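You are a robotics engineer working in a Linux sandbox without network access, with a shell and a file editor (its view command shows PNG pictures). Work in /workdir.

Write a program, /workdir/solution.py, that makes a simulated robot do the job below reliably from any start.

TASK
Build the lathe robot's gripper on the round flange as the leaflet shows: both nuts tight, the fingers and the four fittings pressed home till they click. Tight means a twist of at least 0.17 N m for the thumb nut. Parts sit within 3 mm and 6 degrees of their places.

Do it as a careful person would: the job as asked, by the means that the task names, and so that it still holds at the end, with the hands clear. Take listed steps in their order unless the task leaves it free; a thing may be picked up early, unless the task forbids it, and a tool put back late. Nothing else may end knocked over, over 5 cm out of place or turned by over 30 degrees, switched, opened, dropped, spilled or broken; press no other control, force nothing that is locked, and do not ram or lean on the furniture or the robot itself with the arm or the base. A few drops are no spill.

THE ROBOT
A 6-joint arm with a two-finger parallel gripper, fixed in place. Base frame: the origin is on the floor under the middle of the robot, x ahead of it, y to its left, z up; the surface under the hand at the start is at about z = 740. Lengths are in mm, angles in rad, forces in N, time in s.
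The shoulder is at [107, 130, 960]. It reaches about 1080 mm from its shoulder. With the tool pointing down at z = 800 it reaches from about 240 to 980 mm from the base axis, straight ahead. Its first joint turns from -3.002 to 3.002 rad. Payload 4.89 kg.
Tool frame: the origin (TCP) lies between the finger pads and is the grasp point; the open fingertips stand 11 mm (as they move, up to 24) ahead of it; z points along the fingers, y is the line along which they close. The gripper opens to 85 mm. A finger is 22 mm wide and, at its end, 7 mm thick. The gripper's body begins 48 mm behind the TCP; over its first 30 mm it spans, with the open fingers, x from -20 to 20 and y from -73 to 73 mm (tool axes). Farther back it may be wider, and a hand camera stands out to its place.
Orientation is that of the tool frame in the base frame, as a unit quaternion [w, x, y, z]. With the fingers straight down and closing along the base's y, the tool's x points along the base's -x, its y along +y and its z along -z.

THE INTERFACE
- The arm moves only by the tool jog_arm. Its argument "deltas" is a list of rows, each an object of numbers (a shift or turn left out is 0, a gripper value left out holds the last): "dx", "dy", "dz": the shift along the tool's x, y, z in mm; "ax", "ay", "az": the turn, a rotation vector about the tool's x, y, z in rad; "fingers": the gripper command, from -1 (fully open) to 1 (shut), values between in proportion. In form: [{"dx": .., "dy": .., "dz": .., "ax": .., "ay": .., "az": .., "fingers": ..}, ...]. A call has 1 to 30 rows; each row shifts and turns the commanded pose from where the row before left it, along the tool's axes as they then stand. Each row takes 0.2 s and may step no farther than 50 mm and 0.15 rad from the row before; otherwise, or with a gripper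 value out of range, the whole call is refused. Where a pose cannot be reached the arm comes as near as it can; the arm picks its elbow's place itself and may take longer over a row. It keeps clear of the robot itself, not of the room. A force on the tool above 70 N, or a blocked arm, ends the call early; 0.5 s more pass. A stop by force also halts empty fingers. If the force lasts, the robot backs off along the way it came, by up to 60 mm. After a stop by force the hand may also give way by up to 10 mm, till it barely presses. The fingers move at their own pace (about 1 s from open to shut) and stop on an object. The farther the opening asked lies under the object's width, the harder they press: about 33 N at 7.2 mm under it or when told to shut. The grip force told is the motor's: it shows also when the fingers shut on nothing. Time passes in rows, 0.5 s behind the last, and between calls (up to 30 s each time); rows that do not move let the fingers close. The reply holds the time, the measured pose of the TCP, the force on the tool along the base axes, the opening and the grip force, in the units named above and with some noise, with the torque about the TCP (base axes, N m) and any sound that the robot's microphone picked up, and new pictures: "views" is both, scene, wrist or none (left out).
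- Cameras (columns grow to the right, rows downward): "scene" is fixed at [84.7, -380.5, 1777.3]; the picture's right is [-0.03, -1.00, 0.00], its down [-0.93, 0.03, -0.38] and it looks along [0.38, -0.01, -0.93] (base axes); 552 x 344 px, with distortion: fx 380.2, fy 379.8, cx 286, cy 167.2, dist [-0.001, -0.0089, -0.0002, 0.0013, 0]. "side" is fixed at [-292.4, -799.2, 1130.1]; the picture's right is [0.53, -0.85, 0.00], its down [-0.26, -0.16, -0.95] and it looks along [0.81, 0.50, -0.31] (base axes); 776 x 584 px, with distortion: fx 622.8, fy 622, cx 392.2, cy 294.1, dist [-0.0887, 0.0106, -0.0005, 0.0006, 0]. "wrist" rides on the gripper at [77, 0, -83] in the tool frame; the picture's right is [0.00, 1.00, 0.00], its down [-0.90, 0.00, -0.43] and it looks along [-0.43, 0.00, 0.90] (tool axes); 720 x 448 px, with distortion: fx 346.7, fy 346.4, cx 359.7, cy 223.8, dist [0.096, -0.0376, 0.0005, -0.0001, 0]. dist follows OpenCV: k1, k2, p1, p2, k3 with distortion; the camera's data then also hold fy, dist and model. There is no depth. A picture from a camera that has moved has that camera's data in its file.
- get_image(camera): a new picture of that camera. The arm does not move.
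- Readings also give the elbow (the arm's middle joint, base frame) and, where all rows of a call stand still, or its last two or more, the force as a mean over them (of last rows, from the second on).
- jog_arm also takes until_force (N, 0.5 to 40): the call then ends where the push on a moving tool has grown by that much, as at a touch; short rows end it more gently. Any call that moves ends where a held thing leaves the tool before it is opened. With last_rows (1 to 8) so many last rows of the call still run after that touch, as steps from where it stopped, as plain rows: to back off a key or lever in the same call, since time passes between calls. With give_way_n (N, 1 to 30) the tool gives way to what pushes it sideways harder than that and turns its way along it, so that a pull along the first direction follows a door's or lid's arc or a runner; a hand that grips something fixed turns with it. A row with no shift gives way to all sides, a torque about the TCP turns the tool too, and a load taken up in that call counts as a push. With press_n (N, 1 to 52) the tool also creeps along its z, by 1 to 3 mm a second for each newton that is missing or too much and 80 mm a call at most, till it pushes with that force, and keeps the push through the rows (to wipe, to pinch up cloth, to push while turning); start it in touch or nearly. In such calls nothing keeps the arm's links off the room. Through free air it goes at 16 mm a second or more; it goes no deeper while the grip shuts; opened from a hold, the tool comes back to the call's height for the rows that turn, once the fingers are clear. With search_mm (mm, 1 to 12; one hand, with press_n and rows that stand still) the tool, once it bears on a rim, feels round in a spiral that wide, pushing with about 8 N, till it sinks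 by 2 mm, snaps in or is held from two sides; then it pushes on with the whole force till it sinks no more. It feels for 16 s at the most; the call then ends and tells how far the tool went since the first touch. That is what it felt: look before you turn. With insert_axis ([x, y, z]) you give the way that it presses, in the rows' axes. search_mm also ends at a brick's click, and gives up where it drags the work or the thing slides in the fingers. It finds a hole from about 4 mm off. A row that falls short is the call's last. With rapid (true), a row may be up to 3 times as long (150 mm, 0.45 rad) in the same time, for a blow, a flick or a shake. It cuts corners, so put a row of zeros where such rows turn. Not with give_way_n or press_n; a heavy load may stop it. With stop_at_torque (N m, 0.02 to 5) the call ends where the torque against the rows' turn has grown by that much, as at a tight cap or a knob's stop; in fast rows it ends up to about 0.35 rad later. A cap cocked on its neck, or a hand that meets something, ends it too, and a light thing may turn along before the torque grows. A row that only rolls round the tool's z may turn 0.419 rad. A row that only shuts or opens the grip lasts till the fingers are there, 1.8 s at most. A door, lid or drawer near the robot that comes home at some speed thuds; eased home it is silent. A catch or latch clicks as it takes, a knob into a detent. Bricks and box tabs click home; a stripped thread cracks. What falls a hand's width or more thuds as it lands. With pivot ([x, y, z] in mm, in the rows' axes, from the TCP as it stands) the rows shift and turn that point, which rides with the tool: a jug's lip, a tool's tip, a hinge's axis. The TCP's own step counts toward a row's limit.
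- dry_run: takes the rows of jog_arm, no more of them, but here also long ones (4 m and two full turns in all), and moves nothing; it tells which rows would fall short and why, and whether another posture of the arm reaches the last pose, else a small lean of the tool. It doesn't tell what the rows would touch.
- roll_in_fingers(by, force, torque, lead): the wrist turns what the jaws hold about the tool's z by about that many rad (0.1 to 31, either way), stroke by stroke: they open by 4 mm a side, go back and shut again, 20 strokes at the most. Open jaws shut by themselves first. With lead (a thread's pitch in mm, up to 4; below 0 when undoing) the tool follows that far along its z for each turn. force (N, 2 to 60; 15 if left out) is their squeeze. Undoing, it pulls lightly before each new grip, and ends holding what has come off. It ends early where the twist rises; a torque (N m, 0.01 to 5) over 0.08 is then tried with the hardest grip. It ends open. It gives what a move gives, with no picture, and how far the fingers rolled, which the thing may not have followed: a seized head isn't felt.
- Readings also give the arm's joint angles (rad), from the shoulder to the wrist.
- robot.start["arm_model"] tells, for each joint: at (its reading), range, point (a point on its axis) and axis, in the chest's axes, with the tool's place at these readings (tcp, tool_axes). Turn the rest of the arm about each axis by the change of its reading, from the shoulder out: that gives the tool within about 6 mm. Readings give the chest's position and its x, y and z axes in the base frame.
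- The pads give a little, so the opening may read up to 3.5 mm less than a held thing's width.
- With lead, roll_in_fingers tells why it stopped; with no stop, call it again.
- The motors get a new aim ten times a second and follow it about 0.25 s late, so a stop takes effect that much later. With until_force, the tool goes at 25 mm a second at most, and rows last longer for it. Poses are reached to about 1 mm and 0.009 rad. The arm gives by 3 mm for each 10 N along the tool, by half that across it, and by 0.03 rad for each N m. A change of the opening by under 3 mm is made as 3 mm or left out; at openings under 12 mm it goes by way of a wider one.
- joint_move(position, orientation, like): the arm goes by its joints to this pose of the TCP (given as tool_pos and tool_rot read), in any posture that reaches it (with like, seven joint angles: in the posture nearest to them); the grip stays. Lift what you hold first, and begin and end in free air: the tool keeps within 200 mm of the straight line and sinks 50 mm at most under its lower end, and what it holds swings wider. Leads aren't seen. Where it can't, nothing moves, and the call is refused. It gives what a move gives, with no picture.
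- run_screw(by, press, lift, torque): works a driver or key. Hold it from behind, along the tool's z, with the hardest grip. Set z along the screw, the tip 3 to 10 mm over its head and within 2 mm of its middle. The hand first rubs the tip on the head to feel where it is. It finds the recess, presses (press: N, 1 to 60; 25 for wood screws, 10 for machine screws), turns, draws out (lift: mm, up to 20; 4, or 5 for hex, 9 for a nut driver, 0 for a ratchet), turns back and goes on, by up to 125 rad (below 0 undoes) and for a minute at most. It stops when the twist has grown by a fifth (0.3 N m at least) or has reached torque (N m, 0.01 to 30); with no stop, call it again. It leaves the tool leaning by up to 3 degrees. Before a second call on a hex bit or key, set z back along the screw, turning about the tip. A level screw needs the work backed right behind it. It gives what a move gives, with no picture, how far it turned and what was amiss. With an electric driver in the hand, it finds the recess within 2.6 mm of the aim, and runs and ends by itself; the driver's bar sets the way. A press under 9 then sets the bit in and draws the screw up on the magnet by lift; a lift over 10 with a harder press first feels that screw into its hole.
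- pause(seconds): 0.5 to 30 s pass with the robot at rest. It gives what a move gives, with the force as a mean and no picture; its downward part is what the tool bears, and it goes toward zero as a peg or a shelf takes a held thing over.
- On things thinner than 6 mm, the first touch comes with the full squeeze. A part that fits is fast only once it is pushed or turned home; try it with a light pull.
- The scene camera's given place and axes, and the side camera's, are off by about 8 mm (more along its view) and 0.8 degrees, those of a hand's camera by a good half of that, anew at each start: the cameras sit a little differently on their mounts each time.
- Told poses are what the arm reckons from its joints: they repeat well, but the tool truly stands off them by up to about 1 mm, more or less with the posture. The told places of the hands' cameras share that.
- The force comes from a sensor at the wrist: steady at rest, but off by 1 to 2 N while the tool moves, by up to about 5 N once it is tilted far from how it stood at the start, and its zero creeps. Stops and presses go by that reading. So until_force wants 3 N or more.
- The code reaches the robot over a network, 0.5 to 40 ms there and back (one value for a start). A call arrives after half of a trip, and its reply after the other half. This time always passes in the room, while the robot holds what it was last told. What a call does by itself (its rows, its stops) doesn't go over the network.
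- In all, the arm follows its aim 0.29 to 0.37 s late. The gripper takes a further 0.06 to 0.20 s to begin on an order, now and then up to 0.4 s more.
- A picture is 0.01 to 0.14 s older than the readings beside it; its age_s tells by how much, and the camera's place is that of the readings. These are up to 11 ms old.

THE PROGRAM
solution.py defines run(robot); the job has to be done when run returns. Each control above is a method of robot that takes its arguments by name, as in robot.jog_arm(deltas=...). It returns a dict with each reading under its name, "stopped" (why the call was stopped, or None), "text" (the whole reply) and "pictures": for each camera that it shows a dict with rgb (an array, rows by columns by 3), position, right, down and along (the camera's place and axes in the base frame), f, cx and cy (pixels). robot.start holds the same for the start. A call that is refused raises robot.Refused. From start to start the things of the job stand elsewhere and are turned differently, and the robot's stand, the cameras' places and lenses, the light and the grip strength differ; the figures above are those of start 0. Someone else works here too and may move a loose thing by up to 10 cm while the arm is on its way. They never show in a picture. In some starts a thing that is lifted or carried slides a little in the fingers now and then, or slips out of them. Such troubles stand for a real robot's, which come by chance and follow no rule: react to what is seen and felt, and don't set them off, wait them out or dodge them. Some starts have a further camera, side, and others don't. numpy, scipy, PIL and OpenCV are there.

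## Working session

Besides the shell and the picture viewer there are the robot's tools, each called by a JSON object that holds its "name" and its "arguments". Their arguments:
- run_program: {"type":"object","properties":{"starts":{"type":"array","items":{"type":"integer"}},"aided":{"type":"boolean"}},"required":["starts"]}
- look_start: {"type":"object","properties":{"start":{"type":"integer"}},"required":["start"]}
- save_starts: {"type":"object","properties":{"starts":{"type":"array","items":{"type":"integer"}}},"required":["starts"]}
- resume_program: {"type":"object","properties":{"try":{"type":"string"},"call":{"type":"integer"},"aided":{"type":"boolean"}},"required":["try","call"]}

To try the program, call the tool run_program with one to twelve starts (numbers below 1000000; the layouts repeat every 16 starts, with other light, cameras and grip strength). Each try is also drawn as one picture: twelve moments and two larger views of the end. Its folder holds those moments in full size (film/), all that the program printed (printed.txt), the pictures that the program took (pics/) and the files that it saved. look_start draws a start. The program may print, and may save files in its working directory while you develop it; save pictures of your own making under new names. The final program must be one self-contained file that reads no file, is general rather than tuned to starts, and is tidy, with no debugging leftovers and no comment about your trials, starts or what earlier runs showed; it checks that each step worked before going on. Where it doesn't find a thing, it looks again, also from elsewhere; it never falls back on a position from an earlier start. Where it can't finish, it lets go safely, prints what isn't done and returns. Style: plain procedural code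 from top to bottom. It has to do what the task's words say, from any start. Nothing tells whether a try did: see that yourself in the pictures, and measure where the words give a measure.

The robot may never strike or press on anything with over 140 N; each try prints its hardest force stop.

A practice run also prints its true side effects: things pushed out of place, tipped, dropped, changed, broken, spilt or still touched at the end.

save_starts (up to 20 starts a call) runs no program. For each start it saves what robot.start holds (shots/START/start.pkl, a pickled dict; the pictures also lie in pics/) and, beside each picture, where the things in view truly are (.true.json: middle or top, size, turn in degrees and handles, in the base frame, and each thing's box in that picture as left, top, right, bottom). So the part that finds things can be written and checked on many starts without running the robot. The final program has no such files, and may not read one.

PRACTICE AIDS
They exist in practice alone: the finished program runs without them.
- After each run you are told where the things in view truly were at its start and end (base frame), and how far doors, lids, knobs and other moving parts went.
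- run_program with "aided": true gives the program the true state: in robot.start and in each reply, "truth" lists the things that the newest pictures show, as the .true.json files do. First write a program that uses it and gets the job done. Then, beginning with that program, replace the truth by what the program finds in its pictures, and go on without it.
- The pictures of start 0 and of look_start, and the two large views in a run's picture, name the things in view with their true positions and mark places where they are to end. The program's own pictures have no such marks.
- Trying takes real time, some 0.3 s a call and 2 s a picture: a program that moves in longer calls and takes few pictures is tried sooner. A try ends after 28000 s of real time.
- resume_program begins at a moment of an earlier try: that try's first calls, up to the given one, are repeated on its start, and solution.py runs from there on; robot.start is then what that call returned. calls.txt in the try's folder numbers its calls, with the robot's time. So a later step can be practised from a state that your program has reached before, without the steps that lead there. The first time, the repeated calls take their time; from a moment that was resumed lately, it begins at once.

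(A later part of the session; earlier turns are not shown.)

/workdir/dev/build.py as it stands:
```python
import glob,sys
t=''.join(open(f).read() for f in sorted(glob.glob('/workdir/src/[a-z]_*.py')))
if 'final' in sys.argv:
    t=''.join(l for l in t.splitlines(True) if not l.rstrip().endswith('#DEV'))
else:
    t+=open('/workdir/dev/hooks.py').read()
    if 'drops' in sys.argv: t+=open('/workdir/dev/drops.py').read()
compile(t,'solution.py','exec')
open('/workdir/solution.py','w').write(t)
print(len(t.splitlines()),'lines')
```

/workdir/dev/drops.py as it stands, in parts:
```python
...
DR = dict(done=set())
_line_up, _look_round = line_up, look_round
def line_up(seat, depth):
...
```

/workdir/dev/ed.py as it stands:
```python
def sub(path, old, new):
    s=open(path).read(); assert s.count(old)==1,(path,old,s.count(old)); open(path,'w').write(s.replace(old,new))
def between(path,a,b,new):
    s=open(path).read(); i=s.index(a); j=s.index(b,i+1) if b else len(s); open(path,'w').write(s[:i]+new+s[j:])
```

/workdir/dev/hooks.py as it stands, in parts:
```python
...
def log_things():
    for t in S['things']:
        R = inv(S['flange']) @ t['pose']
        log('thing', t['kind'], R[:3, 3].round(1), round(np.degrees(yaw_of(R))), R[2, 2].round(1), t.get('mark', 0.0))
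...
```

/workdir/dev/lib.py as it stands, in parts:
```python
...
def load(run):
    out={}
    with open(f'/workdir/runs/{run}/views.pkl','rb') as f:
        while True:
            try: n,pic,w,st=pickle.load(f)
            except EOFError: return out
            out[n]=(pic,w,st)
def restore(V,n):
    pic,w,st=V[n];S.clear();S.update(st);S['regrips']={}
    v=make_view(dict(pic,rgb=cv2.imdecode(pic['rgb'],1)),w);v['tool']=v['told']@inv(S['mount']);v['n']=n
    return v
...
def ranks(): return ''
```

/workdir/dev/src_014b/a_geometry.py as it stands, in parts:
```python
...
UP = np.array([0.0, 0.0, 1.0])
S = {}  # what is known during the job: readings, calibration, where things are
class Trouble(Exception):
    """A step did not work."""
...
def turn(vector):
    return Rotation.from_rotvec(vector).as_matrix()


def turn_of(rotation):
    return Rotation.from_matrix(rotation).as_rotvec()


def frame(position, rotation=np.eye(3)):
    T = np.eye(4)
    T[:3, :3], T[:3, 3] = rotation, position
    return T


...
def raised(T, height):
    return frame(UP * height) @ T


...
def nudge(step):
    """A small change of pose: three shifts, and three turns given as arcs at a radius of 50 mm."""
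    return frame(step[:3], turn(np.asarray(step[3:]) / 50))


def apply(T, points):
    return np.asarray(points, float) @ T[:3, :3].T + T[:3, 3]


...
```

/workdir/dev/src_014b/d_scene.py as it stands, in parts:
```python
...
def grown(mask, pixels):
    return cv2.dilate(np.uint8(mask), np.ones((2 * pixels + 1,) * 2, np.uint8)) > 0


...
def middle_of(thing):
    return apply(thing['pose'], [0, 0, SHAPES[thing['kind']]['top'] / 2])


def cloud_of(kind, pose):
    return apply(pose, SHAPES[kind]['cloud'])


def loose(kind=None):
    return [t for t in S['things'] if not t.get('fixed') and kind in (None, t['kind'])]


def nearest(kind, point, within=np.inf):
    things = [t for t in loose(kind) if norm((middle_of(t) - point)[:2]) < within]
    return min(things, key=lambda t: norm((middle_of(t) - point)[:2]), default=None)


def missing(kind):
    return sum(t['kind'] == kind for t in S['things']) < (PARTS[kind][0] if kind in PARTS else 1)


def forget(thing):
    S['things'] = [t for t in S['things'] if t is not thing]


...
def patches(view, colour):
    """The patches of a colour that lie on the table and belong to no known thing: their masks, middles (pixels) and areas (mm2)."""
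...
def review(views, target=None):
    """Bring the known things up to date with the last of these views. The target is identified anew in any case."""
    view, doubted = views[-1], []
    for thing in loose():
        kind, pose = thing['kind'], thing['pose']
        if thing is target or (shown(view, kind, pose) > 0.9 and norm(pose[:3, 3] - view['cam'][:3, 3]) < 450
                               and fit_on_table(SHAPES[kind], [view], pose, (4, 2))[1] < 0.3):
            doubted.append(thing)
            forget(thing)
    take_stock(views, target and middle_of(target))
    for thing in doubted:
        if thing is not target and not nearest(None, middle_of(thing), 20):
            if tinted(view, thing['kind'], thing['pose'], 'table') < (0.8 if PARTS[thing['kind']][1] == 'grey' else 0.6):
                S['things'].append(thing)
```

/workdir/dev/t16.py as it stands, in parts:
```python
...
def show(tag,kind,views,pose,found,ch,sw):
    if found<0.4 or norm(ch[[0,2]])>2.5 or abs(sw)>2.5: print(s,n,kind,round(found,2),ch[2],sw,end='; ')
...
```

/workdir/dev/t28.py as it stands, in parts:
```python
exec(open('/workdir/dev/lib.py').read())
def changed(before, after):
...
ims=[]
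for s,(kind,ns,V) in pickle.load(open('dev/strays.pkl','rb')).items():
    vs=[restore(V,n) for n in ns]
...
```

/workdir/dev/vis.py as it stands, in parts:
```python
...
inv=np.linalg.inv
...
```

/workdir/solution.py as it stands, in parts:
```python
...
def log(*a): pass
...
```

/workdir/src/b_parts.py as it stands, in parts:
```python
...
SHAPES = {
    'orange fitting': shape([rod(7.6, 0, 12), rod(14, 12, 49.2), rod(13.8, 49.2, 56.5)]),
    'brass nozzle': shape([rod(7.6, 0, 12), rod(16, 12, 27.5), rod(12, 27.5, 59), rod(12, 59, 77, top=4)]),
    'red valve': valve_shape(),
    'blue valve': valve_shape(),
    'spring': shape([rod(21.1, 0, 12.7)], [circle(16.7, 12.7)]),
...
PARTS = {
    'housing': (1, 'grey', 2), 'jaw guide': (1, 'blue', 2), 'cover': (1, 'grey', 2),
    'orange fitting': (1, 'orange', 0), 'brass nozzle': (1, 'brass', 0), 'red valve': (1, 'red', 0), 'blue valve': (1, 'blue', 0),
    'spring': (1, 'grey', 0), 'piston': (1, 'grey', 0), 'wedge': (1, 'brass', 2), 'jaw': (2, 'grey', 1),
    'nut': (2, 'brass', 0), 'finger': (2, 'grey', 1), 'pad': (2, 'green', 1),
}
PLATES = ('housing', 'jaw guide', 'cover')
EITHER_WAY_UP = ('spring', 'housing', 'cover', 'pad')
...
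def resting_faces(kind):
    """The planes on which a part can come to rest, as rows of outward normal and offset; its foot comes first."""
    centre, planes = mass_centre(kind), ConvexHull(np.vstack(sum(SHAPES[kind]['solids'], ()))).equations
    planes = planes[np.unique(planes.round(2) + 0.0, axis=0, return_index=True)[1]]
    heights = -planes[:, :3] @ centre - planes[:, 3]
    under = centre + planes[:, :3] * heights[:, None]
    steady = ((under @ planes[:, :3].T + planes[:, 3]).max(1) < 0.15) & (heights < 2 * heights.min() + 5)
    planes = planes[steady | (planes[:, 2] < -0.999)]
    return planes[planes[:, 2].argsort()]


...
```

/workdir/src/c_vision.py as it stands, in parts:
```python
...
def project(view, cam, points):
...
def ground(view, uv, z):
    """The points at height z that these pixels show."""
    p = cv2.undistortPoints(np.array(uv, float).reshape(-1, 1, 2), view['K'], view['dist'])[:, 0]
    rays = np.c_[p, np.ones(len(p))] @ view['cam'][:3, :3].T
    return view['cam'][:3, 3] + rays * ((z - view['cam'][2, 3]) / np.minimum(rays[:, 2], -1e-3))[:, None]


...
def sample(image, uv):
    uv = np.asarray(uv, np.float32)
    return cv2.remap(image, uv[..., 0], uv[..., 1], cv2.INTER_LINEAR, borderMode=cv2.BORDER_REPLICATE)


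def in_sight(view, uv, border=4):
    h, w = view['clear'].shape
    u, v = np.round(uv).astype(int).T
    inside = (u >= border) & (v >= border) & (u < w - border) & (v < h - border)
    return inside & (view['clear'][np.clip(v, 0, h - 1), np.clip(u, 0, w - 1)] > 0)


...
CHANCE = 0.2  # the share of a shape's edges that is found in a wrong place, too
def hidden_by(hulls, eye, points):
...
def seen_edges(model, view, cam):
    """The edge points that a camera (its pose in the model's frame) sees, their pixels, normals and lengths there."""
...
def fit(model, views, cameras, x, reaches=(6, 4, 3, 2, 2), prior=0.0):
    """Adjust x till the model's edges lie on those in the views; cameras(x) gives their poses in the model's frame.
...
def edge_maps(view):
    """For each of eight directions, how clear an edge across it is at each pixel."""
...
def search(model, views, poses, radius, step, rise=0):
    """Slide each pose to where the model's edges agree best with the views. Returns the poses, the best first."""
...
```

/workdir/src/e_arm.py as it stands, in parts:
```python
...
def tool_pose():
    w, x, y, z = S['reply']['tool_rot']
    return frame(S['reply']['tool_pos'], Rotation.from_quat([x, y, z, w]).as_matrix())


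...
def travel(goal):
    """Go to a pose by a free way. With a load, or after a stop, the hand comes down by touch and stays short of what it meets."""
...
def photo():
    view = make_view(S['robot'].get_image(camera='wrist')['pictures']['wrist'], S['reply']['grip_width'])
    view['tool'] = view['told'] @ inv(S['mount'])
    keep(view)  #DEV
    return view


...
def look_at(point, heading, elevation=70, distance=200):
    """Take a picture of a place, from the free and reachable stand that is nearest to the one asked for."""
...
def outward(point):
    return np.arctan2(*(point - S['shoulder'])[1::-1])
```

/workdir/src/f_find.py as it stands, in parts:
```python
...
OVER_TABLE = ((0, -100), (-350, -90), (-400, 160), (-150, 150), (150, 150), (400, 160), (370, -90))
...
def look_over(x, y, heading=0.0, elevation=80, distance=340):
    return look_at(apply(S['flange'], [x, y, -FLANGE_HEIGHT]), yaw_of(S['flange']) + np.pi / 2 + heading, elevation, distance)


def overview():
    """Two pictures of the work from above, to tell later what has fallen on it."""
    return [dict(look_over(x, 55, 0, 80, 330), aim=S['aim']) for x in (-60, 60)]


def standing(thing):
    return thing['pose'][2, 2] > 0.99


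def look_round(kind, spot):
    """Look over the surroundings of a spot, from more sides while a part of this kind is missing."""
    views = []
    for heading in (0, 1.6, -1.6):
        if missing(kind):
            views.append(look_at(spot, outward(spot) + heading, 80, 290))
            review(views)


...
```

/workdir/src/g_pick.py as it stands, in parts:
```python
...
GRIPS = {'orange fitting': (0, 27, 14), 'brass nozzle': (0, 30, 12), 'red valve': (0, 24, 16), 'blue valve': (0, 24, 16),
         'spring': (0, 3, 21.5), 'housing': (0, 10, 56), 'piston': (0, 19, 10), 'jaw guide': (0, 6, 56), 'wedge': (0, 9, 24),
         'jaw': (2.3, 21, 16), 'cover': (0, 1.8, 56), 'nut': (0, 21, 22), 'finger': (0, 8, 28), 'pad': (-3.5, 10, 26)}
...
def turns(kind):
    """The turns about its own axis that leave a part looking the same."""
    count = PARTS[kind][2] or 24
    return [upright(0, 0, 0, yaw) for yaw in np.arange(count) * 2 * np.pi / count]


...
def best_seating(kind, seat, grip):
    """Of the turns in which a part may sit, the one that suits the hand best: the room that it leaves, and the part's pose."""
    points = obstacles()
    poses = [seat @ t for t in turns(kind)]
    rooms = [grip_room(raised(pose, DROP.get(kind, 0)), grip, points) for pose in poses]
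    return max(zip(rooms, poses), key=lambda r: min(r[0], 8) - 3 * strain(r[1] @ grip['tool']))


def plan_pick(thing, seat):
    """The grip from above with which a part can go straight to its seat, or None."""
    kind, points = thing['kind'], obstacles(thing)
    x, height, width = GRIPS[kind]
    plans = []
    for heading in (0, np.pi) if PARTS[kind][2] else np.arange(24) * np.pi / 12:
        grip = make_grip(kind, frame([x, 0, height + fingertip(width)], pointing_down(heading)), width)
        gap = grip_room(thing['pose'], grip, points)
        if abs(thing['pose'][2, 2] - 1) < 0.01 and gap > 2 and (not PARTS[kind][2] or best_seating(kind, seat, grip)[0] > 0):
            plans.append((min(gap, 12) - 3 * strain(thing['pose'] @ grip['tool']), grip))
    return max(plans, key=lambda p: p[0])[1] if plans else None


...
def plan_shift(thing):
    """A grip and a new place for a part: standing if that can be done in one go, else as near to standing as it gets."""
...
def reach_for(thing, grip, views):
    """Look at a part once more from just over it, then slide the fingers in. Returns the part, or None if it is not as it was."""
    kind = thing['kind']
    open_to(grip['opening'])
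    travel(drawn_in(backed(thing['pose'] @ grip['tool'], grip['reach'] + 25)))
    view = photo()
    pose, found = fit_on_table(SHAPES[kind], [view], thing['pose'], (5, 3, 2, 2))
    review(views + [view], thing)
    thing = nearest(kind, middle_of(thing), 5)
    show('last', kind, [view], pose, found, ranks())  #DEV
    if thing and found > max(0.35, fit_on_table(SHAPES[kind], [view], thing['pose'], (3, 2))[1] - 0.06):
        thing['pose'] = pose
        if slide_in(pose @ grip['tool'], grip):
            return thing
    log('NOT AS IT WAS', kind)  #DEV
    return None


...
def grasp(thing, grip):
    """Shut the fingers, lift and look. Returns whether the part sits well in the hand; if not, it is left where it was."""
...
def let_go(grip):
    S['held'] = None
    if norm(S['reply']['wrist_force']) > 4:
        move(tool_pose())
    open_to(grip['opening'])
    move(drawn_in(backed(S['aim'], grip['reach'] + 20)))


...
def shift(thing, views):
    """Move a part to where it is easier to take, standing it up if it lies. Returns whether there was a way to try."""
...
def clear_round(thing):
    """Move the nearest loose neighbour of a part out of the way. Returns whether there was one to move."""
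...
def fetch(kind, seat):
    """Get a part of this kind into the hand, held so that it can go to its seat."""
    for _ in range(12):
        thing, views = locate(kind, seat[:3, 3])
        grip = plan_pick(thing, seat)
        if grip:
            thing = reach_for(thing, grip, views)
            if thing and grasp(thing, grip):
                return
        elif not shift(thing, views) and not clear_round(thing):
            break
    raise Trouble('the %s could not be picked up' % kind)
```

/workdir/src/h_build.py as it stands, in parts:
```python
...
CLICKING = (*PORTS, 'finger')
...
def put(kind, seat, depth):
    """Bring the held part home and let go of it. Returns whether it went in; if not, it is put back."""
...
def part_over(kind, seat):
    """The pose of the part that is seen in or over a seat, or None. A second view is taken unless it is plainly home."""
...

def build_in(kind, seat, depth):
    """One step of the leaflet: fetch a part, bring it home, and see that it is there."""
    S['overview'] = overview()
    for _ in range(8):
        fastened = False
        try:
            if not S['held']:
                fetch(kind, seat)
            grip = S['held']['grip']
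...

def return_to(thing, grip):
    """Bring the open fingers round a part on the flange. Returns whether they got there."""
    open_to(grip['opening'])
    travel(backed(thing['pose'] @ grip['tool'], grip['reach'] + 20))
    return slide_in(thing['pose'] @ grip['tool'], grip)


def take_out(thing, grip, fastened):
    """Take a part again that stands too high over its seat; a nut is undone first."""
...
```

View /workdir/dev/o.png

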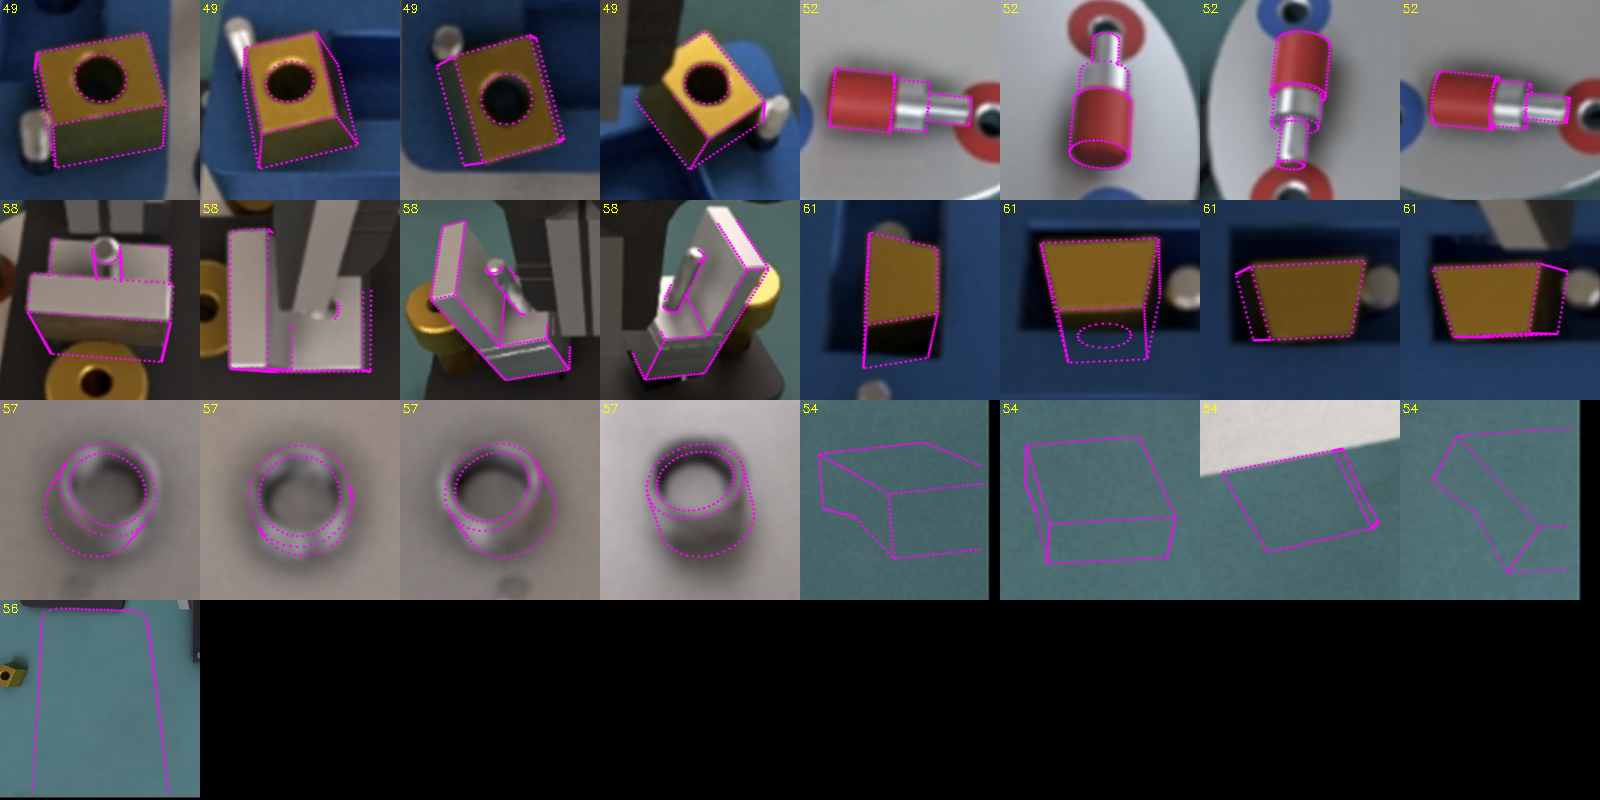

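```bash
cd /workdir && export OMP_NUM_THREADS=1 OPENBLAS_NUM_THREADS=1 && grep -h "# first" runs/01[345]_start*/log.txt | python -c "
import sys,re,collections,numpy as np
d=collections.defaultdict(list)
for l in sys.stdin:
    m=re.match(r'\s*# first (.*?) \d+ \[.*found ([\d.]+)',l); d[m[1]].append(float(m[2]))
for k,v in d.items(): print(k,len(v),np.sort(v)[:5],np.median(v))"
cat > /tmp/e.py <<'E'
exec(open('dev/ed.py').read())
sub('src/b_parts.py','''    steady = ((under @ planes[:, :3].T + planes[:, 3]).max(1) < 0.15) & (heights < 2 * heights.min() + 5)
''','''    tallest = 70 if kind in ('housing', 'jaw guide') else 2 * heights.min() + 5
    steady = ((under @ planes[:, :3].T + planes[:, 3]).max(1) < 0.15) & (heights < tallest)
''')
open('src/d_scene.py','a').write('''

# ---------------------------------------------------------------- finding a part that leans, or lies on the work

def changed(before, after):
    """How much each pixel of a view differs from an earlier view that was taken from the same stand (0 to 1)."""
    h, w = after['clear'].shape
    there = project(before, before['cam'], ground(after, np.dstack(np.meshgrid(range(w), range(h))), S['flange'][2, 3]))
    old, new = (np.log(cv2.GaussianBlur(rgb, (0, 0), 0.8) + 15) for rgb in (sample(before['rgb'], there.reshape(h, w, 2)), after['rgb']))
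    new -= np.median(new - old, (0, 1))
    change = np.maximum(new - cv2.dilate(old, None), cv2.erode(old, None) - new).max(2)
    return np.float32(np.clip(change / 0.3, 0, 1) * after['clear'] * before['clear'])


def changed_spots(kind, befores, afters):
    """The places on and round the flange at which the views have changed, the plainest first."""
    grid = np.mgrid[-120:121:3, -120:121:3, -30:130:3].reshape(3, -1).T
    points, size, score = apply(S['flange'], grid), np.ptp(SHAPES[kind]['cloud'], axis=0).mean(), 1.0
    for before, after in zip(befores, afters):
        blurred = cv2.GaussianBlur(changed(before, after), (0, 0), 0.45 * size, borderType=cv2.BORDER_CONSTANT)
        score = score * sample(blurred, project(after, after['cam'], points).reshape(81, -1, 2)).ravel()
    score, spots = score * (1 - norm(grid[:, :2], axis=1) / 200), []
    while score.max() > 0.06 and len(spots) < 3:
        spots.append(points[score.argmax()])
        score[norm((points - spots[-1]) * [1, 1, 0.3], axis=1) < 1.3 * size] = 0
    return spots


def attitudes(kind, step):
    """Turns about a step apart that cover all the ways in which a part can lie."""
    spins = np.arange(0, 2 * np.pi / PARTS[kind][2], step) if PARTS[kind][2] else [0]
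    tilts = np.linspace(0, np.pi, 2 * int(np.pi / step / 2) + 3)
    return [turn([0, 0, yaw]) @ turn([0, tilt, 0]) @ turn([0, 0, spin - yaw]) for tilt in tilts for spin in spins
            for yaw in np.linspace(0, 2 * np.pi, int(2 * np.pi * np.sin(tilt) / step) + 1, endpoint=False)]


def new_edges(view):
    """The view for a coarse search: its edges are widened, and those of the known things count for nothing."""
    known = np.zeros_like(view['clear'])
    for thing in S['things']:
        u, v = np.int32(seen_edges(SHAPES[thing['kind']], view, inv(thing['pose']) @ view['cam'])[1].round()).T
        known[v, u] = 1
    maps = np.where(grown(known, 2), np.minimum(edge_maps(view), CHANCE), edge_maps(view))
    return dict(view, maps=np.array([cv2.GaussianBlur(cv2.dilate(m, None), (0, 0), 1.5) - 0.08 for m in maps]))


def any_pose(kind, views, spot):
    """The pose, however it is turned, in which a part near this spot fits the views best, and the share of its edges found."""
    model, foot, coarse = SHAPES[kind], frame(-UP * SHAPES[kind]['top'] / 2), [new_edges(view) for view in views]
    step, shifts = (0.19, (20, 4, 16)) if kind in PLATES else (0.33, (10, 2.5, 12.5))
    results = []
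    for start in search(model, coarse, [frame(spot, R) @ foot for R in attitudes(kind, step)], *shifts)[:50]:
        middle = start @ inv(foot)
        x, found = fit(model, views, lambda x: [inv(middle @ nudge(x) @ foot) @ v['cam'] for v in views], np.zeros(6), (8, 6, 4, 3, 2, 2), 1.0)
        pose = middle @ nudge(x) @ foot
        length = sum(seen_edges(model, view, inv(pose) @ view['cam'])[3].sum() for view in views)
        results.append(((found - CHANCE) * length, pose, found))
    return max(results, key=lambda r: r[0])[1:]


def exposed(view, thing):
    """The share of a thing that the view shows, and that no other thing hides."""
    points = cloud_of(thing['kind'], thing['pose'])
    free = in_sight(view, project(view, view['cam'], points))
    for other in S['things']:
        if other is not thing:
            local = inv(other['pose'])
            free &= ~hidden_by(SHAPES[other['kind']]['hulls'], apply(local, view['cam'][:3, 3]), apply(local, points))
    return free.mean()
''')
sub('src/d_scene.py','''    for thing in loose():
        kind, pose = thing['kind'], thing['pose']
        if thing is target''','''    for thing in [t for t in loose() if not t.get('stray')]:
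        kind, pose = thing['kind'], thing['pose']
        if thing is target''')
between('src/f_find.py','def look_round(kind, spot):',None,'''def measure(kind, spot, least=0.36):
    """Look at a spot from three sides for a part in any pose. If it fits well enough it is noted as a stray, and returned."""
    views = [look_at(spot, outward(spot) + heading, 68, 290 if kind in PLATES else 200) for heading in (-1.9, 0, 1.9)]
    pose, found = any_pose(kind, views, spot)
    show('any', kind, views, pose, found, pose[2, 2])  #DEV
    thing = dict(kind=kind, pose=pose, mark=found, stray=True)
    if found < least or any(norm(middle_of(t) - middle_of(thing)) < 6 for t in loose()):
        return None
    S['things'].append(thing)
    return thing


def look_on_work(kind):
    """Compare the work with how it looked before this step. Returns the part of this kind that has fallen on it, or None."""
    views = []
    for before in S['overview']:
        travel(before['aim'])
        views.append(photo())
    for spot in changed_spots(kind, S['overview'], views):
        log('changed', apply(inv(S['flange']), spot))  #DEV
        thing = measure(kind, spot)
        if thing:
            return thing
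    return None


def look_at_patches(kind, view, checked):
    """Look closely at the patches in a missing part's colour that no part lying flat explains."""
    for _, middle, area in list(patches(view, PARTS[kind][1])):
        spot = ground(view, middle, S['table'] + 15)[0]
        if missing(kind) and area > (1000 if kind in PLATES else 150) and all(norm(spot - other) > 30 for other in checked):
            checked.append(spot)
            measure(kind, spot, 0.42)


def look_round(kind, spot):
    """Look over the surroundings of a spot, from more sides while a part of this kind is missing."""
    views = []
    for heading in (0, 1.6, -1.6):
        if missing(kind):
            views.append(look_at(spot, outward(spot) + heading, 80, 290))
            review(views)
    if missing(kind):
        look_at_patches(kind, views[0], [])


def inspect(thing):
    """Look closely at where a thing was last seen, and from more sides if it is not plainly there. Returns the views."""
    if thing.get('stray'):
        return []
    spot = middle_of(thing)
    views = [look_at(spot, outward(spot), 62, 190)]
    review(views, thing)
    seen = nearest(None, spot, 30)
    if not seen:
        look_round(thing['kind'], spot)
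    elif seen['mark'] < 0.55 or seen['kind'] != thing['kind'] or not standing(seen):
        views.append(look_at(spot, outward(spot) + 1.4, 78, 200))
        review(views, seen)
        seen = nearest(None, spot, 30)
        if seen and seen['mark'] < 0.46 and not seen.get('stray'):
            forget(seen)
            if not any(measure(kind, middle_of(seen), seen['mark'] + 0.13) for kind in PARTS
                       if missing(kind) and PARTS[kind][1] == PARTS[seen['kind']][1]):
                S['things'].append(seen)
    return views


def locate(kind, near):
    """A part of this kind that has just been seen from close by, and those views. A missing part is searched for first."""
    stands = [(x, y, *way) for way in ((1.2, 85, 300), (-1.2, 60, 300), (0, 55, 260), (3.1, 88, 260)) for x, y in OVER_TABLE]
    checked, work_seen = [], False
    for _ in range(60):
        suspects = [t for t in loose() if PARTS[t['kind']][1] == PARTS[kind][1] and t['mark'] < (0.55 if len(stands) > 14 else 2)
                    and all(norm(middle_of(t) - spot) > 30 for spot in checked)]
        if not missing(kind):
            thing = nearest(kind, near)
            views = inspect(thing)
            thing = nearest(kind, middle_of(thing), 30)
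            if thing:
                views and show('first', kind, views, thing['pose'], thing['mark'], ranks())  #DEV
                return thing, views
            log('GONE', kind)  #DEV
        elif suspects:
            checked.append(middle_of(suspects[0]))
            inspect(suspects[0])
        elif not work_seen:
            work_seen = True
            look_on_work(kind)
        elif stands:
            view = look_over(*stands.pop(0))
            review([view])
            look_at_patches(kind, view, checked)
        else:
            break
    raise Trouble('the %s was not found' % kind)
''')
sub('src/g_pick.py','''    review(views + [view], thing)
    thing = nearest(kind, middle_of(thing), 5)
    show('last', kind, [view], pose, found, ranks())  #DEV
''','''    show('last', kind, [view], pose, found, exposed(view, thing))  #DEV
    if found < 0.45 and exposed(view, thing) < 0.6:
        pose, found = thing['pose'], 1.0
    review(views + [view], None if found > 0.6 else thing)
    thing = nearest(kind, middle_of(thing), 5)
''')
sub('src/g_pick.py','''        if abs(thing['pose'][2, 2] - 1) < 0.01 and gap > 2 and''','''        if gap > 2 and''')
sub('src/g_pick.py','''        grip = plan_pick(thing, seat)
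        if grip:
            thing = reach_for(thing, grip, views)
            if thing and grasp(thing, grip):
                return
        elif not shift(thing, views) and not clear_round(thing):
            break
''','''        grip = standing(thing) and plan_pick(thing, seat)
        if grip:
            thing = reach_for(thing, grip, views)
            if thing and grasp(thing, grip):
                return
        elif not shift(thing, views) and not clear_round(thing):
            break
        elif thing.get('stray'):
            forget(thing)
''')
sub('src/f_find.py','''    return thing['pose'][2, 2] > 0.99
''','''    return thing['pose'][2, 2] > 0.99 and not thing.get('stray')
''')
between('src/h_build.py','def build_in(kind, seat, depth):','def return_to','''def trace(kind, spot, seat):
    """Find a part that has left the hand near a spot. Returns its pose if it has come to stand in or over the seat."""
    stray = norm((spot - S['flange'][:3, 3])[:2]) < 180 and look_on_work(kind)
    if not stray:
        look_round(kind, np.r_[spot[:2], S['table']])
    elif seat is not None:
        off = apply(inv(seat), middle_of(stray)) - UP * SHAPES[kind]['top'] / 2
        flips = [np.eye(3), turn([np.pi, 0, 0])][:1 + (kind in EITHER_WAY_UP)]
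        twist = min(norm(turn_of((inv(seat @ t) @ stray['pose'])[:3, :3] @ flip)) for t in turns(kind) for flip in flips)
        if norm(off[:2]) < 3 and twist < (0.4 if kind == 'spring' else 0.1 if PARTS[kind][2] else 0.2):
            forget(stray)
            return raised(seat, off[2])
    return None


def build_in(kind, seat, depth):
    """One step of the leaflet: fetch a part, bring it home, and see that it is there."""
    S['overview'] = overview()
    for _ in range(8):
        try:
            if not S['held']:
                fetch(kind, seat)
            grip = S['held']['grip']
            seat = best_seating(kind, seat, grip)[1]
            if not put(kind, seat, depth):
                continue
            fastened, pose = True, seat if kind in CLICKING else part_over(kind, seat)
            if pose is None:
                pose = trace(kind, seat[:3, 3], seat)
        except Slipped:
            held, spot = S['held'], (tool_pose() @ S['held']['pose'])[:3, 3]
            log('SLIPPED', held['kind'], apply(inv(S['flange']), spot), (inv(S['flange']) @ held['source'])[:3, 3])  #DEV
            let_go(held['grip'])
            x, height, width = GRIPS[kind]
            grip = held['grip']
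            fastened, pose = False, trace(held['kind'], spot, seat if held['grip'].get('final') else None)
            log_things()  #DEV
        if pose is None:
            continue
        if (pose - seat)[2, 3] < 3.5 and (fastened or kind not in (*CLICKING, 'nut')):
            S['things'].append(dict(kind=kind, pose=seat, fixed=True, built=True, grip=grip))
            return
        log('TAKE AGAIN', kind)  #DEV
        take_out(dict(kind=kind, pose=pose), grip, fastened)
    raise Trouble('the %s is not in its place' % kind)


''')
E
python /tmp/e.py
```

```text
orange fitting 50 [0.51 0.53 0.56 0.6  0.61] 0.84
brass nozzle 28 [0.51 0.78 0.79 0.8  0.82] 0.865
red valve 31 [0.57 0.62 0.64 0.66 0.68] 0.73
blue valve 30 [0.33 0.4  0.45 0.57 0.58] 0.645
spring 37 [0.45 0.52 0.56 0.56 0.58] 0.63
housing 32 [0.5  0.53 0.53 0.69 0.71] 0.8
piston 25 [0.53 0.56 0.57 0.57 0.57] 0.6
jaw guide 32 [0.34 0.41 0.46 0.57 0.6 ] 0.68
wedge 22 [0.72 0.73 0.73 0.74 0.76] 0.82
jaw 69 [0.35 0.36 0.37 0.37 0.37] 0.6
cover 19 [0.57 0.59 0.64 0.65 0.65] 0.76
nut 44 [0.55 0.58 0.58 0.6  0.61] 0.67
finger 45 [0.56 0.63 0.64 0.66 0.66] 0.74
pad 33 [0.48 0.58 0.59 0.59 0.62] 0.68
```

```bash
cd /workdir && export OMP_NUM_THREADS=1 OPENBLAS_NUM_THREADS=1 && cat > /tmp/e.py <<'E'
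exec(open('dev/ed.py').read())
sub('src/g_pick.py','''        elif thing.get('stray'):
            forget(thing)
''','')
sub('src/g_pick.py',"if found < 0.45 and exposed(view, thing) < 0.6:","if found < 0.45 and (thing.get('stray') or exposed(view, thing) < 0.6):")
sub('src/f_find.py',"mark=found, stray=True)","mark=found, stray=True, fresh=True)")
sub('src/f_find.py','''    if thing.get('stray'):
        return []
    spot = middle_of(thing)
''','''    spot = middle_of(thing)
    if thing.get('stray'):
        if not thing.pop('fresh', False):
            forget(thing)
            measure(thing['kind'], spot)
        return []
''')
between('src/h_build.py','def build_in(kind, seat, depth):','def return_to','''def build_in(kind, seat, depth):
    """One step of the leaflet: fetch a part, bring it home, and see that it is there."""
    S['overview'] = overview()
    grip, pose, fastened = None, None, False
    for _ in range(10):
        try:
            if pose is not None:
                log('TAKE AGAIN', kind)  #DEV
                take_out(dict(kind=kind, pose=pose), grip, fastened)
            if not S['held']:
                fetch(kind, seat)
            grip = S['held']['grip']
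            seat = best_seating(kind, seat, grip)[1]
            pose, fastened = None, put(kind, seat, depth)
            if fastened:
                pose = seat if kind in CLICKING else part_over(kind, seat)
            if fastened and pose is None:
                pose = trace(kind, seat[:3, 3], seat)
        except Slipped:
            held, spot = S['held'], (tool_pose() @ S['held']['pose'])[:3, 3]
            log('SLIPPED', held['kind'], apply(inv(S['flange']), spot), (inv(S['flange']) @ held['source'])[:3, 3])  #DEV
            let_go(held['grip'])
            pose, fastened = trace(held['kind'], spot, seat if grip and held['kind'] == kind else None), False
            log_things()  #DEV
        if pose is not None and (pose - seat)[2, 3] < 3.5 and (fastened or kind not in (*CLICKING, 'nut')):
            S['things'].append(dict(kind=kind, pose=seat, fixed=True, built=True, grip=grip))
            return
    raise Trouble('the %s is not in its place' % kind)


''')
E
python /tmp/e.py; cat dev/t21.py; cat > dev/t29.py <<'E'
exec(open('/workdir/dev/lib.py').read())
import types
ims=[]
for s,(kind,ns,V) in pickle.load(open('dev/strays.pkl','rb')).items():
    vs=[restore(V,n) for n in ns]
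    sp=changed_spots(kind,vs[:2],vs[2:4])
    print(s,kind,[apply(inv(S['flange']),p).round() for p in sp])
    if sp and s not in (54,56):
        p,f=any_pose(kind,vs[5:],sp[0])
        th=dict(kind=kind,pose=p,mark=f,stray=True);S['things'].append(th)
        t=time.time();pl=plan_shift(th)
        print('   ->',apply(inv(S['flange']),middle_of(th)),(inv(S['flange'])@p)[:3,2],round(f,2),pl and (pl[0]['width'],(p@pl[0]['tool'])[2,2],pl[1][2,2]),round(time.time()-t,1))
E
python dev/t29.py;python dev/t22.py
```

```text
# every kind x every way of lying, in a free place: how many shifts till it can be picked
from t11 import *
def tilt(T): return np.degrees(np.arccos(min(1,-T[2,2])))
def sim(th,seat,limit=5):
    out=[]
    for i in range(limit):
        if th['kind'] in EITHER_WAY_UP and th['pose'][2,2]<-0.99: th['pose']=th['pose']@frame([0,0,SHAPES[th['kind']]['top']],turn([np.pi,0,0]))
        if plan_pick(th,seat): return out,'ok'
        p=plan_shift(th)
        if not p: return out,'STUCK'
        g,goal=p
        out.append(f"w{g['width']:.0f}/{tilt(th['pose']@g['tool']):.0f}>{tilt(goal@g['tool']):.0f}")
        th['pose']=goal
    return out,'LOOP'
if __name__=='__main__':
  world(0);F=S['flange'];base=[t for t in S['things'] if t.get('fixed')]
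  for kind in (sys.argv[1].split(',') if len(sys.argv)>1 else PARTS):
    seat=F@upright(*[s[1] for s in STEPS if s[0]==kind][0]);d0=regrips(kind)['doubts'].copy()
    for k,rest in enumerate(FALLEN[kind]):
        res=[];tm=0
        for yaw in (0,1.6,3.2,4.8):
            regrips(kind)['doubts'][:]=d0
            th=dict(kind=kind,pose=F@upright(200,-120,-36,yaw)@rest,mark=1);S['things']=base+[th]
            t=time.time();r=sim(th,seat);res.append(','.join(r[0])+('' if r[1]=='ok' else r[1]));tm=max(tm,time.time()-t)
        print(kind,rest[2,:3].round(1)+0.,' | '.join(res),round(tm,1),flush=True)
49 wedge [array([-39., -12.,  60.]), array([-54.,  -6., -15.]), array([-30.,   9.,   6.])]
   -> [-39.29 -12.39  61.75] [-0.01  0.01  1.  ] 0.79 (np.float64(24.0), np.float64(-0.9998828243362564), np.float64(1.0)) 2.3
52 red valve [array([ -6., -48.,   6.]), array([ 21., -36., -30.])]
   -> [  5.44 -49.82   7.35] [-0.99  0.11  0.03] 0.53 (np.float64(15.95372119464071), np.float64(-0.8744420748749292), np.float64(1.0)) 29.4
58 finger [array([-39.,   0.,  90.]), array([-39.,  24., -30.])]
   -> [-28.63  -0.12  95.95] [-0.3  -0.02  0.95] 0.69 (np.float64(28.0), np.float64(-0.9910305944556911), np.float64(1.0)) 1.8
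61 wedge [array([-18.,  -3.,  60.]), array([-21.,   6., -27.])]
   -> [-18.19  -3.88  52.33] [-0.07  1.    0.03] 0.52 (np.float64(15.7), np.float64(-0.9935404184016454), np.float64(-0.2175886601208593)) 6.5
57 spring [array([ 0.,  0., 15.]), array([-24., -12., 126.]), array([-102.,   -6.,  -18.])]
   -> [-0.1   1.5   4.07] [-0.07 -0.3   0.95] 0.41 (np.float64(21.038969825432435), np.float64(-0.9949696404210264), np.float64(1.0)) 16.2
54 pad []
56 housing [array([  18., -117.,   48.]), array([-120.,  -75.,  129.])]Traceback (most recent call last):
  File "/workdir/dev/t22.py", line 2, in <module>
    world(0)
    ~~~~~^^^
  File "/workdir/dev/t11.py", line 6, in world
    S.clear();S.update(pickle.load(open(f'state{s}.pkl','rb')));S.update(shoulder=np.array([60,0,960.]),held=None,opening=30,regrips=REG)
                                   ~~~~^^^^^^^^^^^^^^^^^^^^^^
FileNotFoundError: [Errno 2] No such file or directory: 'state0.pkl'
```

```bash
cd /workdir && export OMP_NUM_THREADS=1 OPENBLAS_NUM_THREADS=1 && cat > /tmp/e.py <<'E'
exec(open('dev/ed.py').read())
sub('src/f_find.py','def measure(kind, spot, least=0.36):','def measure(kind, spot, least=0.36, views=()):')
sub('src/f_find.py','''    views = [look_at(spot, outward(spot) + heading, 68, 290 if kind in PLATES else 200) for heading in (-1.9, 0, 1.9)]
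''','''    views = [*views] + [look_at(spot, outward(spot) + heading, 68, 290 if kind in PLATES else 200) for heading in (-1.9, 0, 1.9)]
''')
sub('src/f_find.py','thing = measure(kind, spot)\n','thing = measure(kind, spot, views=views)\n')
sub('dev/t29.py','vs[5:]','vs[2:4]+vs[5:]')
E
python /tmp/e.py; python dev/t29.py | grep -e '->' & (cd dev; python t21.py "housing,jaw guide,cover"); wait
```

```text
housing [1. 0. 0.] w56/50>40 | w56/50>40 | w56/50>40 | w56/50>40 0.1
housing [0. 1. 0.] w30/30>60,w56/50>40 | w30/30>60,w56/50>40 | w30/30>60,w56/50>40 | w30/30>60,w56/50>40 0.2
jaw guide [1. 0. 0.] w56/50>40 | w56/30>60 | w56/50>40 | w56/50>40 0.2
jaw guide [0. 1. 0.] w24/30>60,w56/50>40 | w24/30>60,w56/50>40 | w24/30>60,w56/50>40 | w24/30>60,w56/50>40 0.2
jaw guide [ 0.  0. -1.] w56/50>40,w56/50>40 | w56/50>40,w56/50>40 | w56/50>40,w56/50>40 | w56/50>40,w56/50>40 0.1
   -> [-39.35 -12.35  61.85] [-0. -0.  1.] 0.79 (np.float64(24.0), np.float64(-0.9999915206519361), np.float64(1.0)) 2.0
   -> [  5.26 -49.46   7.73] [-0.99  0.1   0.03] 0.53 (np.float64(15.95372119464071), np.float64(-0.8754786251652759), np.float64(1.0)) 30.4
   -> [-28.9   -0.27  95.95] [-0.3  -0.02  0.95] 0.72 (np.float64(28.0), np.float64(-0.9914182035343923), np.float64(1.0)) 2.0
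   -> [-17.72  -3.85  48.26] [ 0.06 -1.   -0.02] 0.66 (np.float64(15.7), np.float64(-0.9996717625632369), np.float64(2.220446049250313e-16)) 11.7
   -> [ 0.14 -0.46  5.69] [-0.01 -0.03  1.  ] 0.48 (np.float64(21.038969825432435), np.float64(-0.9995729964403909), np.float64(1.0)) 1.7
```

```bash
cd /workdir && python - <<'E'
s=open('dev/drops.py').read()
s=s[:s.index('def look_round')].replace('_line_up, _look_round = line_up, look_round','_line_up = line_up')
open('dev/drops.py','w').write(s)
E
python dev/build.py
```

```text
1827 lines
```

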